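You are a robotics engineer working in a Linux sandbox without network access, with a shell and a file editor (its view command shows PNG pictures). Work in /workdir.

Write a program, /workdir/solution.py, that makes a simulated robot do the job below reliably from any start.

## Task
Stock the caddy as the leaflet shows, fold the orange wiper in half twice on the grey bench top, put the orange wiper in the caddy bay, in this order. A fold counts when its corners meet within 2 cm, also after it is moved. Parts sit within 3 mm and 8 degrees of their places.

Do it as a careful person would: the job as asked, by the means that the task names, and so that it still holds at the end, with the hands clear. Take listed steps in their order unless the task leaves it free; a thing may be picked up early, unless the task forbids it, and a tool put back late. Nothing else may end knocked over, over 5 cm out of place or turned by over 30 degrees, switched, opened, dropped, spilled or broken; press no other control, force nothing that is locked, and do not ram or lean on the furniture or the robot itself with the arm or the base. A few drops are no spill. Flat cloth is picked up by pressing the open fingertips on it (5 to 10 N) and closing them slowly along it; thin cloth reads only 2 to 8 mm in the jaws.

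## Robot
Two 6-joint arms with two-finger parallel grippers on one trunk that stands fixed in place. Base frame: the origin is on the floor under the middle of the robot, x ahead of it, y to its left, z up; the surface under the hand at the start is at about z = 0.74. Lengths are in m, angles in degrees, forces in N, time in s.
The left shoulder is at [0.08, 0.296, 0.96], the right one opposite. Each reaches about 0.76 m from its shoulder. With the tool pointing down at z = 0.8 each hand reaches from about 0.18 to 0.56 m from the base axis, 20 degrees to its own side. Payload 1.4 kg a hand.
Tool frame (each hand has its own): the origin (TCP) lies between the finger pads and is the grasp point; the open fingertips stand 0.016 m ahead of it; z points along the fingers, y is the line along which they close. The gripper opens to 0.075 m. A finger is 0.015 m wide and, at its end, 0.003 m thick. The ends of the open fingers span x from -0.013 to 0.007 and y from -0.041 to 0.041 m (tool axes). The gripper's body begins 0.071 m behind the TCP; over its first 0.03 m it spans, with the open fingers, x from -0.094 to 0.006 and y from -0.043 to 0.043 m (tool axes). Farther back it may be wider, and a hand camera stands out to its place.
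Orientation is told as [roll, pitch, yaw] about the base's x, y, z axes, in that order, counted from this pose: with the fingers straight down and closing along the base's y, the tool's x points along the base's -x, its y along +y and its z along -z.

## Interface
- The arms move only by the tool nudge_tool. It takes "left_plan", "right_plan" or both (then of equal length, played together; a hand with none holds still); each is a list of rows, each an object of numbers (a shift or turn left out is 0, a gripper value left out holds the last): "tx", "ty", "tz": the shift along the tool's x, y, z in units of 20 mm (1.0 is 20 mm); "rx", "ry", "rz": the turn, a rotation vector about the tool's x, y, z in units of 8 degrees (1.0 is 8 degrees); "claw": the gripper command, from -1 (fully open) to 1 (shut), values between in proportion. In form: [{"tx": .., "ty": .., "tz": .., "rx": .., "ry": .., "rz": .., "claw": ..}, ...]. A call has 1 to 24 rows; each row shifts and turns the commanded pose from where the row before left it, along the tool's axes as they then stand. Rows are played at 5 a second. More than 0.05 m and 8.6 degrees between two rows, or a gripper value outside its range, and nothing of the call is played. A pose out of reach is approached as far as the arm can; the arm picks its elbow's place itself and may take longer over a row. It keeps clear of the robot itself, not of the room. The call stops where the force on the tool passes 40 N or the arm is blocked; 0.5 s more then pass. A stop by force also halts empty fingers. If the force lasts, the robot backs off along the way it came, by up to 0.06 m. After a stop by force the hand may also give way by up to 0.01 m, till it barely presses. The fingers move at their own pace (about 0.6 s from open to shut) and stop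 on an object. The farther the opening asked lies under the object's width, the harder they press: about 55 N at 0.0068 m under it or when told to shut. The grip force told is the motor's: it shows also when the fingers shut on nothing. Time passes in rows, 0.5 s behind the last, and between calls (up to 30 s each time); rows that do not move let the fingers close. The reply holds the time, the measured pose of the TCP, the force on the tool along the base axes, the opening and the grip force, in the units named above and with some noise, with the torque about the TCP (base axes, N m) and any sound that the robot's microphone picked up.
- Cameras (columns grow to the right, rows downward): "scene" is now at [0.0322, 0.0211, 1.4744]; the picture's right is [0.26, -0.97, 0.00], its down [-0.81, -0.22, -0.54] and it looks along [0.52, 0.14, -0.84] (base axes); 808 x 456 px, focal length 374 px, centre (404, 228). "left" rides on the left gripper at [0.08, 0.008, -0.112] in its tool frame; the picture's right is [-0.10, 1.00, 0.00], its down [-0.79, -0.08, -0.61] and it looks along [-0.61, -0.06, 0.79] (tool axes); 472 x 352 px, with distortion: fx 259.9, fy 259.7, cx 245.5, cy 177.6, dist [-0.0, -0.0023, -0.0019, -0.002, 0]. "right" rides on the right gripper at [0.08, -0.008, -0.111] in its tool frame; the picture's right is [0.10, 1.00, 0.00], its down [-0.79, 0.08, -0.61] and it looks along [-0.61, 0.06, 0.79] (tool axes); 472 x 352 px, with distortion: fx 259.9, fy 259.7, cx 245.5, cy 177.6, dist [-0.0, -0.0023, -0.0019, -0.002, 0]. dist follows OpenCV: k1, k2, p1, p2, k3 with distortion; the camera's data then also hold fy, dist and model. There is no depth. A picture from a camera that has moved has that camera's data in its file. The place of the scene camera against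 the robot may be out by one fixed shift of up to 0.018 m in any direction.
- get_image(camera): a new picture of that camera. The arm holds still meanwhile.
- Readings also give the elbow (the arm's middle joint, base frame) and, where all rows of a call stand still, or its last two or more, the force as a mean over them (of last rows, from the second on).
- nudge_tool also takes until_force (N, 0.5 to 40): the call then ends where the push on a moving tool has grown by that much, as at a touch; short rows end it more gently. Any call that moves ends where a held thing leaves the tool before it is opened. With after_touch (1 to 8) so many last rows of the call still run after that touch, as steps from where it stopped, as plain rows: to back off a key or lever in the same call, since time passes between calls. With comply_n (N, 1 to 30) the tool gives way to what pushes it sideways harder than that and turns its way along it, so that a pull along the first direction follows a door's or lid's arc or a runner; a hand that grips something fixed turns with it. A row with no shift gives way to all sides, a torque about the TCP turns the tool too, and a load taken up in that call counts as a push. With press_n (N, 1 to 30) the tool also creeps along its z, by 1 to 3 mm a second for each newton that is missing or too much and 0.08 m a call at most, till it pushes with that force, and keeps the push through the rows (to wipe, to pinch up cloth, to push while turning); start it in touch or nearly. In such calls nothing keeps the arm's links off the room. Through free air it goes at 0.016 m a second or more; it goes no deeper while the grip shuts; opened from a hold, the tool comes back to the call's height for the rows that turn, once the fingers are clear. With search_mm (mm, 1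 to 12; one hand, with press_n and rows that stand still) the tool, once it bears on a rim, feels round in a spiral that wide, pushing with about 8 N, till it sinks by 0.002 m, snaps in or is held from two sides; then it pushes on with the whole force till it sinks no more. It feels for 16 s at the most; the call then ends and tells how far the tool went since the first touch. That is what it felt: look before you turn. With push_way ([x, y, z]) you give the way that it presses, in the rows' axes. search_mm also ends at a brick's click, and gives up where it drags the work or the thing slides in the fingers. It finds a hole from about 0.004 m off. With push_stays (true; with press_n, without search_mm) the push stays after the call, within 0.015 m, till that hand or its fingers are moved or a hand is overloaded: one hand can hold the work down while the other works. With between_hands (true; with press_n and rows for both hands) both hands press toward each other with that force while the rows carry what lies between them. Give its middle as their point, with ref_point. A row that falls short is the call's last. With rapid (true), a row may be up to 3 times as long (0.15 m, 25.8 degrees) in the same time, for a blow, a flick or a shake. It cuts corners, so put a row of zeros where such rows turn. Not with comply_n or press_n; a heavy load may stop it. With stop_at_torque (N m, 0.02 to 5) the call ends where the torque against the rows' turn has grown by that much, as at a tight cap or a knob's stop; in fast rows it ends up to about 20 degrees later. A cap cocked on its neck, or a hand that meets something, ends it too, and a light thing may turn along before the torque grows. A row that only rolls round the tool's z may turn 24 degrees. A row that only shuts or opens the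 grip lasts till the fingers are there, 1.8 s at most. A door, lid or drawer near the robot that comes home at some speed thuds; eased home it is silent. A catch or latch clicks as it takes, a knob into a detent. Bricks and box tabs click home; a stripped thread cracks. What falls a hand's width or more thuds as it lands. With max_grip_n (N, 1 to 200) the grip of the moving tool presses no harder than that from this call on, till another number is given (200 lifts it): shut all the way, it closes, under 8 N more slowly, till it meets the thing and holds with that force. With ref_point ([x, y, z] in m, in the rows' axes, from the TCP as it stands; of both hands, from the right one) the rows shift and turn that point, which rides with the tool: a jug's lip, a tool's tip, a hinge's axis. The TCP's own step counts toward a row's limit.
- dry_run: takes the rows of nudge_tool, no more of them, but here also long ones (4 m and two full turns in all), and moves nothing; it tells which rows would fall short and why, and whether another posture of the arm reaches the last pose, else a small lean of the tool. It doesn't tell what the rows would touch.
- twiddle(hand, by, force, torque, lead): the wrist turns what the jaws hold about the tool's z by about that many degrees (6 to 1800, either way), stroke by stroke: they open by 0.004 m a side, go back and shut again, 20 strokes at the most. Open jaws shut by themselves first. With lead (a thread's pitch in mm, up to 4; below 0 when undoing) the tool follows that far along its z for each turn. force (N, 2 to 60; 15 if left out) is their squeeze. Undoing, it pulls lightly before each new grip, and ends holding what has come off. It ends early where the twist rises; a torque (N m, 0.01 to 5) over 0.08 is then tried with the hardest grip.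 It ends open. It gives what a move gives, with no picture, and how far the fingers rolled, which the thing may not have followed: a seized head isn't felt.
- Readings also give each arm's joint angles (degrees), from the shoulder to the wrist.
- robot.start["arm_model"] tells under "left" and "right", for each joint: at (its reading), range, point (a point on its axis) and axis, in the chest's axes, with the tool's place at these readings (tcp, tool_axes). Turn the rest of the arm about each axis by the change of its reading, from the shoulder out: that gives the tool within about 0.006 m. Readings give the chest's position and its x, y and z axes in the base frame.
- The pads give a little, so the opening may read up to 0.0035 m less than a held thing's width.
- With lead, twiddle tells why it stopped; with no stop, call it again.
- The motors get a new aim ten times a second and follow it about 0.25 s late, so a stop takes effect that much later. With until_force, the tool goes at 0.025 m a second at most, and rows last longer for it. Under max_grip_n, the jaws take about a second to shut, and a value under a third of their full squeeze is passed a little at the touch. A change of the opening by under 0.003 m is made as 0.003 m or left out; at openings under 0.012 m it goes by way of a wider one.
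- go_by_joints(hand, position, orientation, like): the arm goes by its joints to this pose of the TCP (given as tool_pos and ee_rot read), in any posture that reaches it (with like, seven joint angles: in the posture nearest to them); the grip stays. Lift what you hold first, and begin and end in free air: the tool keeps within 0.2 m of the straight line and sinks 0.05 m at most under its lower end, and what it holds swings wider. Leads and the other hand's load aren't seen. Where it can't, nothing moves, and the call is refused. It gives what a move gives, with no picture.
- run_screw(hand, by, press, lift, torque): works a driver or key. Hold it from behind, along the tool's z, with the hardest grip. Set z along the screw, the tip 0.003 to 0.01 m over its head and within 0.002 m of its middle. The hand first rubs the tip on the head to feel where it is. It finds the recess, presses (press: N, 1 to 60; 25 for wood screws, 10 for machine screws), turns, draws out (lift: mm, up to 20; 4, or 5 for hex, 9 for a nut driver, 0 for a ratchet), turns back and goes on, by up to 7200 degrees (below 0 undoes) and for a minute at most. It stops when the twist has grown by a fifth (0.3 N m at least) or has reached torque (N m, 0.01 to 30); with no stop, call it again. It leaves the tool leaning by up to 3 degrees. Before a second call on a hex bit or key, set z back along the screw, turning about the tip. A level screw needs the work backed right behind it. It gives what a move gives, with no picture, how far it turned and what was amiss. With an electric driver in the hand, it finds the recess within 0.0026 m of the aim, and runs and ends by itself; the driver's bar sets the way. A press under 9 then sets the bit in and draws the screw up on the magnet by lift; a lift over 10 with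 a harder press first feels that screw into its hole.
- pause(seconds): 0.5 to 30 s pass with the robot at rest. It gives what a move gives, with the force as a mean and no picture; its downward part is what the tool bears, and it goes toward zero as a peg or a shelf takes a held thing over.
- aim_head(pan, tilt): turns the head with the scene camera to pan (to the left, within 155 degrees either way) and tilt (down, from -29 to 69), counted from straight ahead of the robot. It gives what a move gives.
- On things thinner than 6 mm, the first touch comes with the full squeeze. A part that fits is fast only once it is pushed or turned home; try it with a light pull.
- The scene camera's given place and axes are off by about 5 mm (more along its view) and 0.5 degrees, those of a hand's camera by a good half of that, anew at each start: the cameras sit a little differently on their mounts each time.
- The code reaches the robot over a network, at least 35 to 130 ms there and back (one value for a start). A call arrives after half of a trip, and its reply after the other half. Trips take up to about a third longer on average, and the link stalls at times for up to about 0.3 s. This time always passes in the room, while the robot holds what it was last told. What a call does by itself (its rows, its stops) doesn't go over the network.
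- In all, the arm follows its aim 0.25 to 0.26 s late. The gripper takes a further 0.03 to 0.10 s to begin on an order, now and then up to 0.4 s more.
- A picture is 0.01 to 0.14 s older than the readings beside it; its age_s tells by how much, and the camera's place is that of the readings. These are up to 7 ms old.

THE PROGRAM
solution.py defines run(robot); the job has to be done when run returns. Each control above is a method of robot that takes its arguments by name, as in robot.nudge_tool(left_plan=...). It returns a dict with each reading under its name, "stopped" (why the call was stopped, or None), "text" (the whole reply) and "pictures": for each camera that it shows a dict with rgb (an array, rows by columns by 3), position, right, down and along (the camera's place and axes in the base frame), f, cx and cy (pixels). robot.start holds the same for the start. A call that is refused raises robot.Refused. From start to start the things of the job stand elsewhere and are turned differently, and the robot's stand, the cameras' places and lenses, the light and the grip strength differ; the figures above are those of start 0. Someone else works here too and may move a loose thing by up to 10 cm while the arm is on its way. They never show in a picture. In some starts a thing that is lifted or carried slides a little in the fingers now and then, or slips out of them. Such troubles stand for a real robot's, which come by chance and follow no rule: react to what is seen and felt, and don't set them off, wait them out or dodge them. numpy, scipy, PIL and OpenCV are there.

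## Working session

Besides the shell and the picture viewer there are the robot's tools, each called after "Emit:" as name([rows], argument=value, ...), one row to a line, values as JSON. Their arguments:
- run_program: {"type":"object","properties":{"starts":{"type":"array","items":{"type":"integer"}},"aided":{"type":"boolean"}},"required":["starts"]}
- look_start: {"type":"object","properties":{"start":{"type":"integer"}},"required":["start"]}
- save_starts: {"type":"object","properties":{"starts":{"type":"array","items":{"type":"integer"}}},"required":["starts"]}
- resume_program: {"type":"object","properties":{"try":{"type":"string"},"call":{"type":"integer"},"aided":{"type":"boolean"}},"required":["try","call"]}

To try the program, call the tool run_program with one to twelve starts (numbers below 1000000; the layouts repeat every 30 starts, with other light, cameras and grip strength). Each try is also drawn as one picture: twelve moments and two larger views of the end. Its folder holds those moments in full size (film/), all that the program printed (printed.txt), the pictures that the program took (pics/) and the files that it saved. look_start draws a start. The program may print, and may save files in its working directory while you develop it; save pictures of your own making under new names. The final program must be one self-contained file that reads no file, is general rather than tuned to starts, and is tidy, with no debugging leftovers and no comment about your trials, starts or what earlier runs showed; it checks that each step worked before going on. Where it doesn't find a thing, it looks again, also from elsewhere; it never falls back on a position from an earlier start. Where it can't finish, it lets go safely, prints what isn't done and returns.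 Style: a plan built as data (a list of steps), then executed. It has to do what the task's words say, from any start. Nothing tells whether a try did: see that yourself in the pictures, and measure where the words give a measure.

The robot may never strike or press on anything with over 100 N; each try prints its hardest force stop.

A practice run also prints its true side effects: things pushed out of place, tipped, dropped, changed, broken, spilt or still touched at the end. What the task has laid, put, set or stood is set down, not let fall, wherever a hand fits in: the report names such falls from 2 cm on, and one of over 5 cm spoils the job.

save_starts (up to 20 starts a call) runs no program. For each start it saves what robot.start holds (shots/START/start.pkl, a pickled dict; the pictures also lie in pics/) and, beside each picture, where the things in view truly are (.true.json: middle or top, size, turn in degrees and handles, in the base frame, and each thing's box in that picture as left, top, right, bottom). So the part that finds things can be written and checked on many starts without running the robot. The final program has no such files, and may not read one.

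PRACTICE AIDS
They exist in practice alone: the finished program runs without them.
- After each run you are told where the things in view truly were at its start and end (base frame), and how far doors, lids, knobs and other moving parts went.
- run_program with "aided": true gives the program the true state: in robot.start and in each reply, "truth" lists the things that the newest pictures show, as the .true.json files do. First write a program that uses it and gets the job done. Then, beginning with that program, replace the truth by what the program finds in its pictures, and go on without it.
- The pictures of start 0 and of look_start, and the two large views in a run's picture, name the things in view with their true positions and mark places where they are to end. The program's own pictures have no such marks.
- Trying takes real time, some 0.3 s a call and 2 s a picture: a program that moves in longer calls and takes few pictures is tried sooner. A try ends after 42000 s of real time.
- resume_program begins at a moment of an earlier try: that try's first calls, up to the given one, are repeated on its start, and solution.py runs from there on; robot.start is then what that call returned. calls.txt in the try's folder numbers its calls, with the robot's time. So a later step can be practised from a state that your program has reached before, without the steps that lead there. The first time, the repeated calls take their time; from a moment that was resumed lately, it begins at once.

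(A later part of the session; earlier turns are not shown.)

```bash
cd /workdir/dev; cat > fit1.py <<'EOF'
from trk import *
from kin import *
np.set_printoptions(precision=2,suppress=True,linewidth=170)
O=pickle.load(open('cal.pkl','rb'))
def proj(o,pose,X,k=(0,0,0,0)):
    c=(X-pose[0])@pose[1]; x=c[:,:2]/c[:,2:]; x=x*(1+k[3]*(x**2).sum(1,keepdims=True))
    return x*o['K'][[0,1],[0,1]]*(1+k[0])+o['K'][:2,2]+[k[1],k[2]]
def resid(o,pose,sock,ring,k):
    X=sock[o['idx']]+[*o['cad'],0]+o['D']*ring[o['idx'],None]
    return ((proj(o,pose,X,k)-o['q'])*o['n']).sum(1)
for run in ['006_start0','006_start30','006_start22']:
  for h in SIDE:
    S=[o for o in O if o['run']==run and o['hand']==h]
    def un(g):
        s=SOCK.copy(); s[5:,0]+=g[0]*1e-3; return s,RING+g[1:11]*1e-3,g[11:15]*[.01,1,1,.01]
    def res(g):
        s,r,k=un(g); out=[]
        for o in S:
            r0=resid(o,o['pose'],s,r,k)
            if 'J' not in o: o['J']=np.linalg.pinv(J:=np.stack([(resid(o,moved(o['pose'],e*1e-6,o['pose'][0]),s,r,k)-r0)/1e-6 for e in np.eye(6)],1)); o['JJ']=J
            out.append(r0-o['JJ']@(o['J']@r0))
        return np.r_[np.concatenate(out),g*.01]
    s=least_squares(res,np.zeros(15)); print(run,h,'rms %.3f'%np.sqrt(np.mean(s.fun**2)),'row',s.x[0].round(2),'ring',(RING*1e3+s.x[1:11])[USE],'intr',s.x[11:])
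for run in ['006_start0','006_start30','006_start22']:
  for h in SIDE:
    S=[o for o in O if o['run']==run and o['hand']==h]; E=[]
    for o in S:
        p=np.array(o['read'][h+'_tool_pos']); R=rot_of(o['read'][h+'_ee_rot'])
        Q=o['pose'][1]@o['given'][1].T; pt=o['pose'][0]+Q@(p-o['given'][0])
        E.append(np.r_[(pt-p)*1e3,R.T@np.degrees(Rot.from_matrix(Q).as_rotvec())])
    E=np.array(E); print(run,h,'mean',E.mean(0),'sd',E.std(0))
    if run=='006_start30' and h=='left':
        for o,e in zip(S[:16],E): print(np.array(o['read'][h+'_joint angles']),e)
EOF
python3 fit1.py
```

```text
006_start0 left rms 0.158 row 0.02 ring [16.61 15.63 15.5  12.39 11.57  9.51  9.43 11.49] intr [-0.8   0.4  -1.86  0.24]
006_start0 right rms 0.123 row 0.1 ring [16.3  15.42 15.49 12.69 11.35  9.41  9.61 11.76] intr [-0.09 -0.22 -1.45 -0.29]
006_start30 left rms 0.107 row -0.01 ring [16.88 15.89 15.82 12.66 11.84  9.82  9.74 11.76] intr [-0.46 -0.   -1.67  0.19]
006_start30 right rms 0.112 row 0.07 ring [16.44 15.55 15.61 12.74 11.45  9.55  9.69 11.82] intr [ 0.14 -0.31 -0.95 -0.05]
006_start22 left rms 0.119 row -0.02 ring [16.86 15.88 15.79 12.62 11.82  9.8   9.7  11.74] intr [-0.48  0.14 -1.34  0.06]
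006_start22 right rms 0.119 row -0.02 ring [16.69 15.91 15.8  12.83 11.63  9.79  9.82 11.94] intr [-0.3  -0.81 -1.27  0.01]
006_start0 left mean [-2.07  0.88  2.22 -0.02  0.63  5.73] sd [1.86 1.62 1.03 0.54 0.24 0.3 ]
006_start0 right mean [-1.97  2.39  3.75  2.68 -0.65 -2.61] sd [1.49 0.88 2.07 0.28 1.1  0.19]
006_start30 left mean [-4.42  5.5   4.99  0.    0.8   5.99] sd [3.99 1.61 1.97 0.64 0.3  0.32]
[ 25.2  42.    0.   72.1  54.7 100.7  40. ] [-7.04  5.89  5.93 -0.7   0.76  6.03]
[ 19.4  27.5   0.   77.5  64.1  96.  -26.4] [0.01 4.63 7.59 0.59 0.81 6.14]
[ 38.4  16.4   0.  104.   47.8 119.   64.8] [-9.13  3.72  5.1  -0.74  0.21  6.55]
[  1.5  26.7   0.   88.5  54.9  71.2 -59.2] [2.14 4.19 6.31 0.98 0.42 5.63]
[ 26.5  52.9   0.   41.3  82.6 105.1  19.2] [-3.52  5.92  7.91 -0.23  0.91  6.11]
[  0.   16.    0.  109.6  25.7  68.1 -43.5] [-0.84  6.3   2.84  0.85  0.73  5.41]
[ 29.9  60.1   0.   40.   75.7 103.8 -18.6] [0.13 7.37 6.51 0.84 1.68 6.38]
[ 14.4  29.3   0.   95.2  26.9  87.8 -26.9] [-1.68  7.41  3.49  0.76  1.43  5.99]
[ 32.6  36.    0.   68.6  67.8 105.3  54.6] [-7.7   4.66  6.34 -0.86  0.45  6.16]
[13.  52.3  0.  57.8 64.4 87.5 15.9] [-4.97  6.6   6.89 -0.23  0.98  5.74]
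[15.  28.8  0.  87.  53.9 88.  46.9] [-8.86  4.32  5.56 -0.79  0.6   5.77]
[14.2 24.1  0.  89.8 49.6 94.4 42.6] [-10.26   1.44   4.63  -0.67   0.96   6.14]
[ 23.    3.2   0.  121.4  27.1 100.3  16.6] [-7.41  6.8   3.64 -0.32  0.91  6.07]
[ 19.8  41.8   0.   65.5  65.2  89.2 -34.1] [2.4  4.85 7.1  0.74 0.77 6.02]
[  8.8  10.9   0.  106.2  36.8  73.4   4.6] [-6.04  6.03  1.42 -0.17  1.02  5.87]
[  1.7   0.7   0.  133.4  15.4  77.2   2.2] [-8.85  4.78  2.3   0.03  0.83  5.51]
006_start30 right mean [-5.64  3.34  3.26  2.65 -0.59 -2.42] sd [1.38 1.02 1.6  0.29 1.1  0.19]
006_start22 left mean [-6.8  -2.43 -0.   -0.56 -0.99 -1.06] sd [1.29 2.57 0.93 0.62 0.39 0.31]
006_start22 right mean [-0.3   0.51 -0.58 -0.43  0.03 -0.52] sd [0.99 1.4  1.78 0.23 0.46 0.17]
```

```bash
cd /workdir/dev; cat >> kin.py <<'EOF'
EOF
python3 - <<'EOF'
s=open('kin.py').read()
fk='''def turn(axis, angle):
    return Rot.from_rotvec(np.asarray(axis, float) * angle).as_matrix()
def arm_chain(hand, q):
    """Joint points, joint axes and the tool pose at joint angles q."""
    s = SIDE[hand]
    q1, q2, q4, q5, q6, q7 = np.radians(q)
    out = np.array([np.cos(q1), -s * np.sin(q1), 0.0])
    n = np.array([-out[1], out[0], 0.0]); up = np.array([0, 0, 1.0])
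    along = lambda a: np.sin(a) * out + np.cos(a) * up
    base = np.array([0.06, 0.3 * s, 0.96])
    p2 = base + 0.02 * out
    p4 = p2 + UPPER * along(q2)
    p5 = p4 + FORE * along(q2 + q4 - FORE_BEND)
    phi = q2 + q4 + q5
    p6 = p5 + WRIST * along(phi)
    a6 = along(phi - np.pi / 2)
    z = np.sin(q6) * along(phi) - s * np.cos(q6) * n
    x = turn(z, -s * q7) @ -a6
    R = np.stack([x, np.cross(z, x), z], 1)
    return np.array([base, p2, p4, p5, p6, p6]), np.array([-s * up, n, n, n, s * a6, -s * z]), p6 + HAND * z + TCP_OFF * x, R
'''
open('kin.py','w').write(s.replace("if __name__",fk+"if __name__"))
EOF
cat > fit2.py <<'EOF'
from trk import *
from kin import *
np.set_printoptions(precision=2,suppress=True,linewidth=190)
O=pickle.load(open('cal.pkl','rb'))
for o in O:
    h=o['hand']; o['p']=np.array(o['read'][h+'_tool_pos']); o['R']=rot_of(o['read'][h+'_ee_rot'])
    o['qq']=np.delete(o['read'][h+'_joint angles'],2); o['P'],o['A'],p,R=arm_chain(h,o['qq']); o['fk']=np.r_[(p-o['p'])*1e3,np.degrees(Rot.from_matrix(R@o['R'].T).as_rotvec())]
    P=o['P']; m=[(1.2,(P[1]+P[2])/2,1),(1.0,(P[2]+P[3])/2,2),(0.4,P[3],3),(0.35,P[4],4),(0.6,P[4]+0.07*R[:,2]+0.005*R[:,0],5)]
    o['tau']=np.array([sum(np.cross(c-P[j],[0,0,-9.81*w])@o['A'][j] for w,c,k in m if k>=j) for j in range(6)])
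print('fk err',np.abs([o['fk'] for o in O]).max(0))
def fit(S,mode):
    rows=[];ys=[]
    for i,o in enumerate(S):
        tgt=np.array([*o['cad'],0.764])+[0.096,0,0]
        Q=o['pose'][1]@o['given'][1].T; w=Rot.from_matrix(Q).as_rotvec()
        y=np.r_[(o['pose'][0]+Q@(o['p']-o['given'][0])-o['p'])*1e3,np.degrees(w)*3]
        c=o['p']
        tw=lambda a,pt:np.r_[np.cross(a,c-pt)*17.45,a*3]
        J=[tw(a,pt) for a,pt in zip(o['A'],o['P'])]
        cols=J+[np.r_[o['R'][:,k],0,0,0] for k in range(3)]+[tw(o['R'][:,k],o['given'][0]) for k in range(3)]
        if mode>=1: cols+=[J[j]*o['tau'][j] for j in (1,2,3,4)]
        if mode>=2: cols+=[J[j]*np.tanh(o['tau'][j]/.1) for j in (3,4)]
        if mode>=3:
            dq=o['qq']-(S[i-1]['qq'] if i else o['qq'])
            cols+=[J[j]*np.tanh(dq[j]/2) for j in range(6)]
        if mode>=4: cols+=[np.r_[np.eye(3)[k],0,0,0] for k in range(3)]
        rows.append(np.array(cols).T); ys.append(y)
    A=np.vstack(rows); y=np.concatenate(ys); n=A.shape[1]
    pr=np.r_[[2,2,2,3,3,5],[3,3,3,.5,.5,.5],np.ones(n-12)]
    if mode>=4: pr[-3:]=2
    x=np.linalg.lstsq(np.vstack([A/.5,np.diag(1/pr)]),np.r_[y/.5,np.zeros(n)],rcond=None)[0]
    r=(A@x-y).reshape(-1,6); print('  ',mode,'res',r.std(0)/[1,1,1,3,3,3],'dq',x[:6],'cam',x[6:12],x[12:])
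for run in ['006_start0','006_start30','006_start22']:
  for h in SIDE:
    print(run,h)
    for mode in (0,1,3): fit([o for o in O if o['run']==run and o['hand']==h],mode)
EOF
python3 fit2.py
```

```text
fk err [0.68 0.73 0.83 0.11 0.12 0.14]
006_start0 left
   0 res [1.3  1.26 0.72 0.16 0.19 0.13] dq [ 0.25  0.    0.09  0.68  0.13 -5.35] cam [-2.13 -1.77 -2.54  0.06  0.03  0.12] []
   1 res [1.11 1.15 0.69 0.12 0.26 0.14] dq [ 0.25 -0.08  0.38  0.78  0.08 -5.34] cam [-1.45 -1.66 -1.24  0.02  0.    0.13] [ 0.01 -0.14  1.13 -0.69]
   3 res [0.99 0.94 0.62 0.14 0.23 0.13] dq [ 0.24  0.19  0.04  0.75  0.09 -5.35] cam [-1.03 -1.44 -2.18  0.04 -0.1   0.15] [ 0.01 -0.11  0.76 -0.79  0.17  0.02 -0.15  0.04  0.12  0.08 -0.15 -0.14]
006_start0 right
   0 res [0.72 0.78 0.91 0.14 0.13 0.12] dq [ 1.32 -0.05  0.17 -0.61  3.05 -1.49] cam [-0.21  1.67 -3.35  0.53 -0.4  -0.05] []
   1 res [0.71 0.77 0.79 0.16 0.12 0.12] dq [ 1.29 -0.73  0.38 -0.61  2.97 -1.51] cam [-0.24  1.81 -2.43  0.59 -0.43 -0.06] [ 0.05 -0.02  0.13  0.76]
   3 res [0.69 0.73 0.75 0.16 0.11 0.11] dq [ 1.3  -0.77  0.11 -0.54  2.98 -1.49] cam [ 0.01  1.82 -2.93  0.58 -0.43 -0.08] [ 0.07  0.01  0.15  0.4  -0.06  0.06 -0.05 -0.04 -0.01 -0.02 -0.02 -0.02]
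006_start30 left
   0 res [1.11 1.31 0.75 0.17 0.23 0.12] dq [ 0.17  0.32 -0.48  1.11  0.02 -5.81] cam [ 1.45  2.12 -6.49  0.04  0.05 -0.02] []
   1 res [0.86 1.12 0.66 0.14 0.3  0.14] dq [ 0.16  0.44 -0.56  1.13 -0.05 -5.82] cam [ 2.13  2.22 -5.85 -0.    0.06 -0.  ] [-0.   -0.06  0.97 -1.45]
   3 res [0.76 0.82 0.6  0.14 0.27 0.14] dq [ 0.14  0.73 -0.93  1.13 -0.03 -5.87] cam [ 2.55  2.29 -7.    0.02 -0.06 -0.04] [-0.01 -0.01  0.52 -1.38  0.12 -0.02 -0.17  0.    0.06  0.01 -0.18 -0.13]
006_start30 right
   0 res [0.75 0.8  0.89 0.16 0.14 0.13] dq [ 1.36  0.03  0.08 -0.56  3.09 -1.05] cam [ 1.61  4.17 -4.37  0.49 -0.37 -0.26] []
   1 res [0.75 0.8  0.79 0.18 0.12 0.13] dq [ 1.34 -0.58 -0.05 -0.64  3.03 -1.07] cam [ 1.65  4.33 -3.52  0.52 -0.39 -0.26] [0.05 0.04 0.29 0.6 ]
   3 res [0.67 0.72 0.72 0.18 0.11 0.12] dq [ 1.34 -0.54 -0.55 -0.58  3.03 -1.09] cam [ 2.03  4.46 -4.23  0.52 -0.39 -0.25] [ 0.06  0.1   0.32 -0.44 -0.06  0.18 -0.08 -0.03  0.02  0.   -0.03 -0.04]
006_start22 left
   0 res [0.69 0.89 1.53 0.19 0.1  0.12] dq [ 0.43 -0.85  1.11 -0.97  0.58  1.54] cam [ 5.5  -3.59 -0.07 -0.3  -0.38  0.12] []
   1 res [0.62 0.84 0.53 0.15 0.13 0.13] dq [ 0.52 -2.45  1.54 -0.85  0.7   1.64] cam [ 5.46 -3.23  2.33 -0.27 -0.34  0.14] [ 0.14 -0.08  0.61  1.52]
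   3 res [0.62 0.69 0.54 0.15 0.13 0.1 ] dq [ 0.5  -2.24  1.37 -0.89  0.72  1.62] cam [ 5.52 -3.22  1.54 -0.25 -0.39  0.12] [ 0.13 -0.04  0.33  0.82  0.04  0.14 -0.09 -0.03 -0.07 -0.07 -0.07 -0.02]
006_start22 right
   0 res [0.8  0.9  1.21 0.17 0.12 0.14] dq [-0.26  0.08  0.39 -0.21 -1.09 -0.65] cam [-1.94  0.57 -0.58  0.36 -0.17 -0.1 ] []
   1 res [0.78 0.86 0.94 0.17 0.12 0.14] dq [-0.28 -0.81  0.42 -0.13 -1.14 -0.67] cam [-1.89  0.71  1.06  0.38 -0.25 -0.11] [0.07 0.   0.39 1.39]
   3 res [0.55 0.52 0.91 0.14 0.11 0.13] dq [-0.29 -0.59  0.89 -0.01 -1.1  -0.66] cam [-1.35  0.75  0.15  0.35 -0.24 -0.12] [ 0.07 -0.12  0.46  0.57 -0.22  0.1  -0.14 -0.08 -0.14 -0.07 -0.08 -0.02]
```

```bash
cd /workdir/dev; cat > hand0.py <<'EOF'
from trk import *
from kin import *
from mont import mont
np.set_printoptions(precision=4,suppress=True,linewidth=190)
def grid_img(v,f,ar,br,res=0.0003):
    A,B=np.meshgrid(np.arange(*ar,res),np.arange(*br,res))
    im=np.clip(v.sample(v.project(f(A,B)))*1.5,0,255).astype('uint8')[...,::-1].copy()
    for a in np.arange(np.ceil(ar[0]*50)/50,ar[1],.02):
        x=int((a-ar[0])/res); cv2.line(im,(x,0),(x,9999),(0,160,0),1); cv2.putText(im,'%d'%round(a*1e3),(x+2,12),0,.4,(0,0,255))
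    for b in np.arange(np.ceil(br[0]*50)/50,br[1],.02):
        y=int((b-br[0])/res); cv2.line(im,(0,y),(9999,y),(0,160,0),1); cv2.putText(im,'%d'%round(b*1e3),(2,y-2),0,.4,(0,0,255))
    return im
ims=[]
for f in ['006_start22/p001_left','006_start22/p069_left_hand']:
    d=pickle.load(open(f'../runs/{f}.pkl','rb')); v=View(d['pic']); p=np.array(d['read']['left_tool_pos']); R=rot_of(d['read']['left_ee_rot'])
    ims.append(grid_img(v,lambda A,B:p+np.stack([0*A+.006,A,B],-1)@R.T,(-.09,.09),(-.09,.03)))
for f,yy in [('p063_right_hand',-0.04),('p062_right_hand',0),('p065_right_hand',None)]:
    d=pickle.load(open(f'../runs/006_start22/{f}.pkl','rb')); v=View(d['pic']); p=np.array(d['read']['left_tool_pos']); R=rot_of(d['read']['left_ee_rot'])
    pose,_=track(v,coarse(v,(v.pos,v.R),(.398,.055)),(.398,.055)); v.pos,v.R=pose
    if yy is None: ims.append(grid_img(v,lambda A,B:p+np.stack([0*A,A,B],-1)@R.T,(-.12,.12),(-.3,.04),.0007))
    else: ims.append(grid_img(v,lambda A,B:p+np.stack([A,0*A+yy,B],-1)@R.T,(-.13,.13),(-.18,.04),.00045))
mont(ims,'../view/v.png',3,1.0)
EOF
python3 hand0.py
```

```text
(no output)
```

View /workdir/view/v.png

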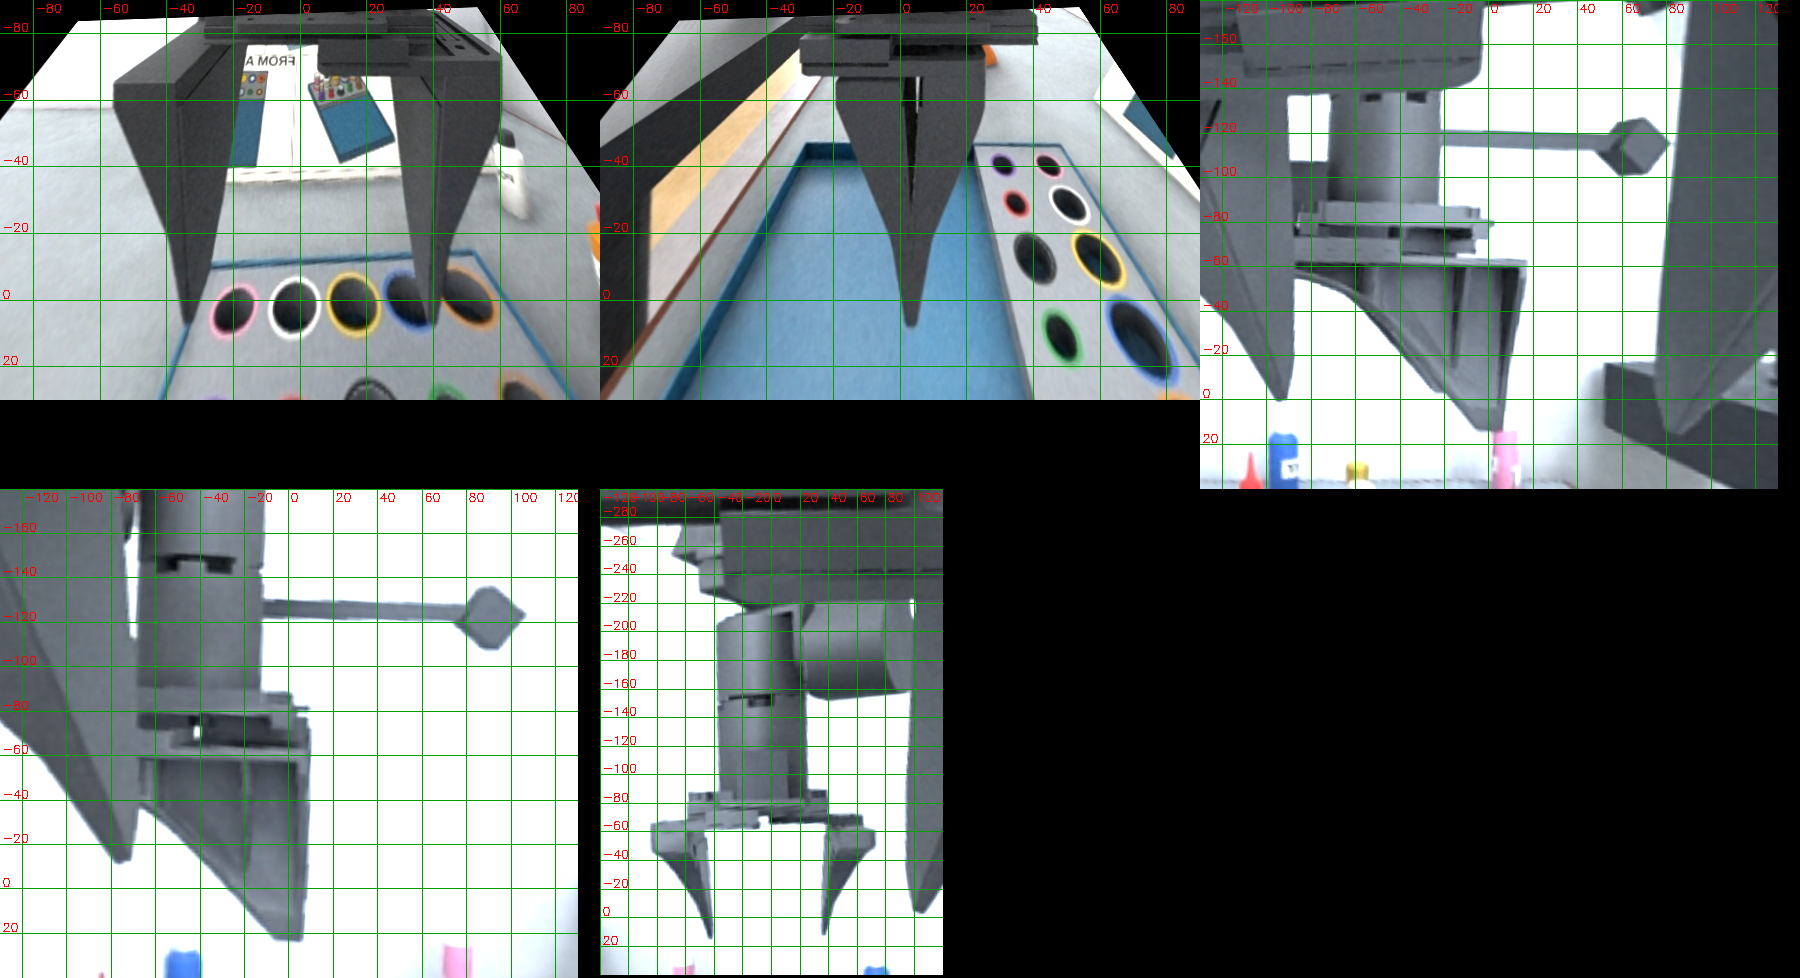

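```bash
cd /workdir/dev; cat > tips0.py <<'EOF'
from trk import *
from kin import *
np.set_printoptions(precision=2,suppress=True,linewidth=190)
import glob
from mont import mont
ims=[]
for run in ['006_start0','006_start30','006_start22']:
  for h in SIDE:
    G=[View(pickle.load(open(f,'rb'))['pic']).rgb.mean(-1) for f in sorted(glob.glob(f'../runs/{run}/p0*_{h}.pkl'))[:8]]
    g=np.sort(G,0)[-2]; ims.append(cv2.cvtColor(cv2.resize(g[120:200,150:340],None,fx=3,fy=3).clip(0,255).astype('uint8'),cv2.COLOR_GRAY2BGR))
mont(ims,'../view/v.png',2,1.0)
for h in SIDE:
    M=[]
    for s in range(30):
        d=pickle.load(open(f'../shots/{s}/start.pkl','rb')); v=View(d['pictures'][h]); R=rot_of(d[h+'_ee_rot'])
        M.append(np.r_[R.T@(v.pos-d[h+'_tool_pos'])*1e3,Rot.from_matrix(R.T@v.R).as_rotvec(degrees=True)])
    print(np.mean(M,0),np.std(M,0))
EOF
python3 tips0.py; python3 mont.py 1 1 ../runs/006_start22/p000_scene.pkl; cp ../view/v.png ../view/v2.png; python3 tips0.py >/dev/null
```

```text
[  80.06    7.73 -110.99  -28.46  -31.37   91.77] [0.36 0.33 0.24 0.07 0.07 0.06]
[  80.16   -7.97 -112.15  -30.58  -27.72   81.09] [0.53 0.64 0.17 0.07 0.07 0.06]
```

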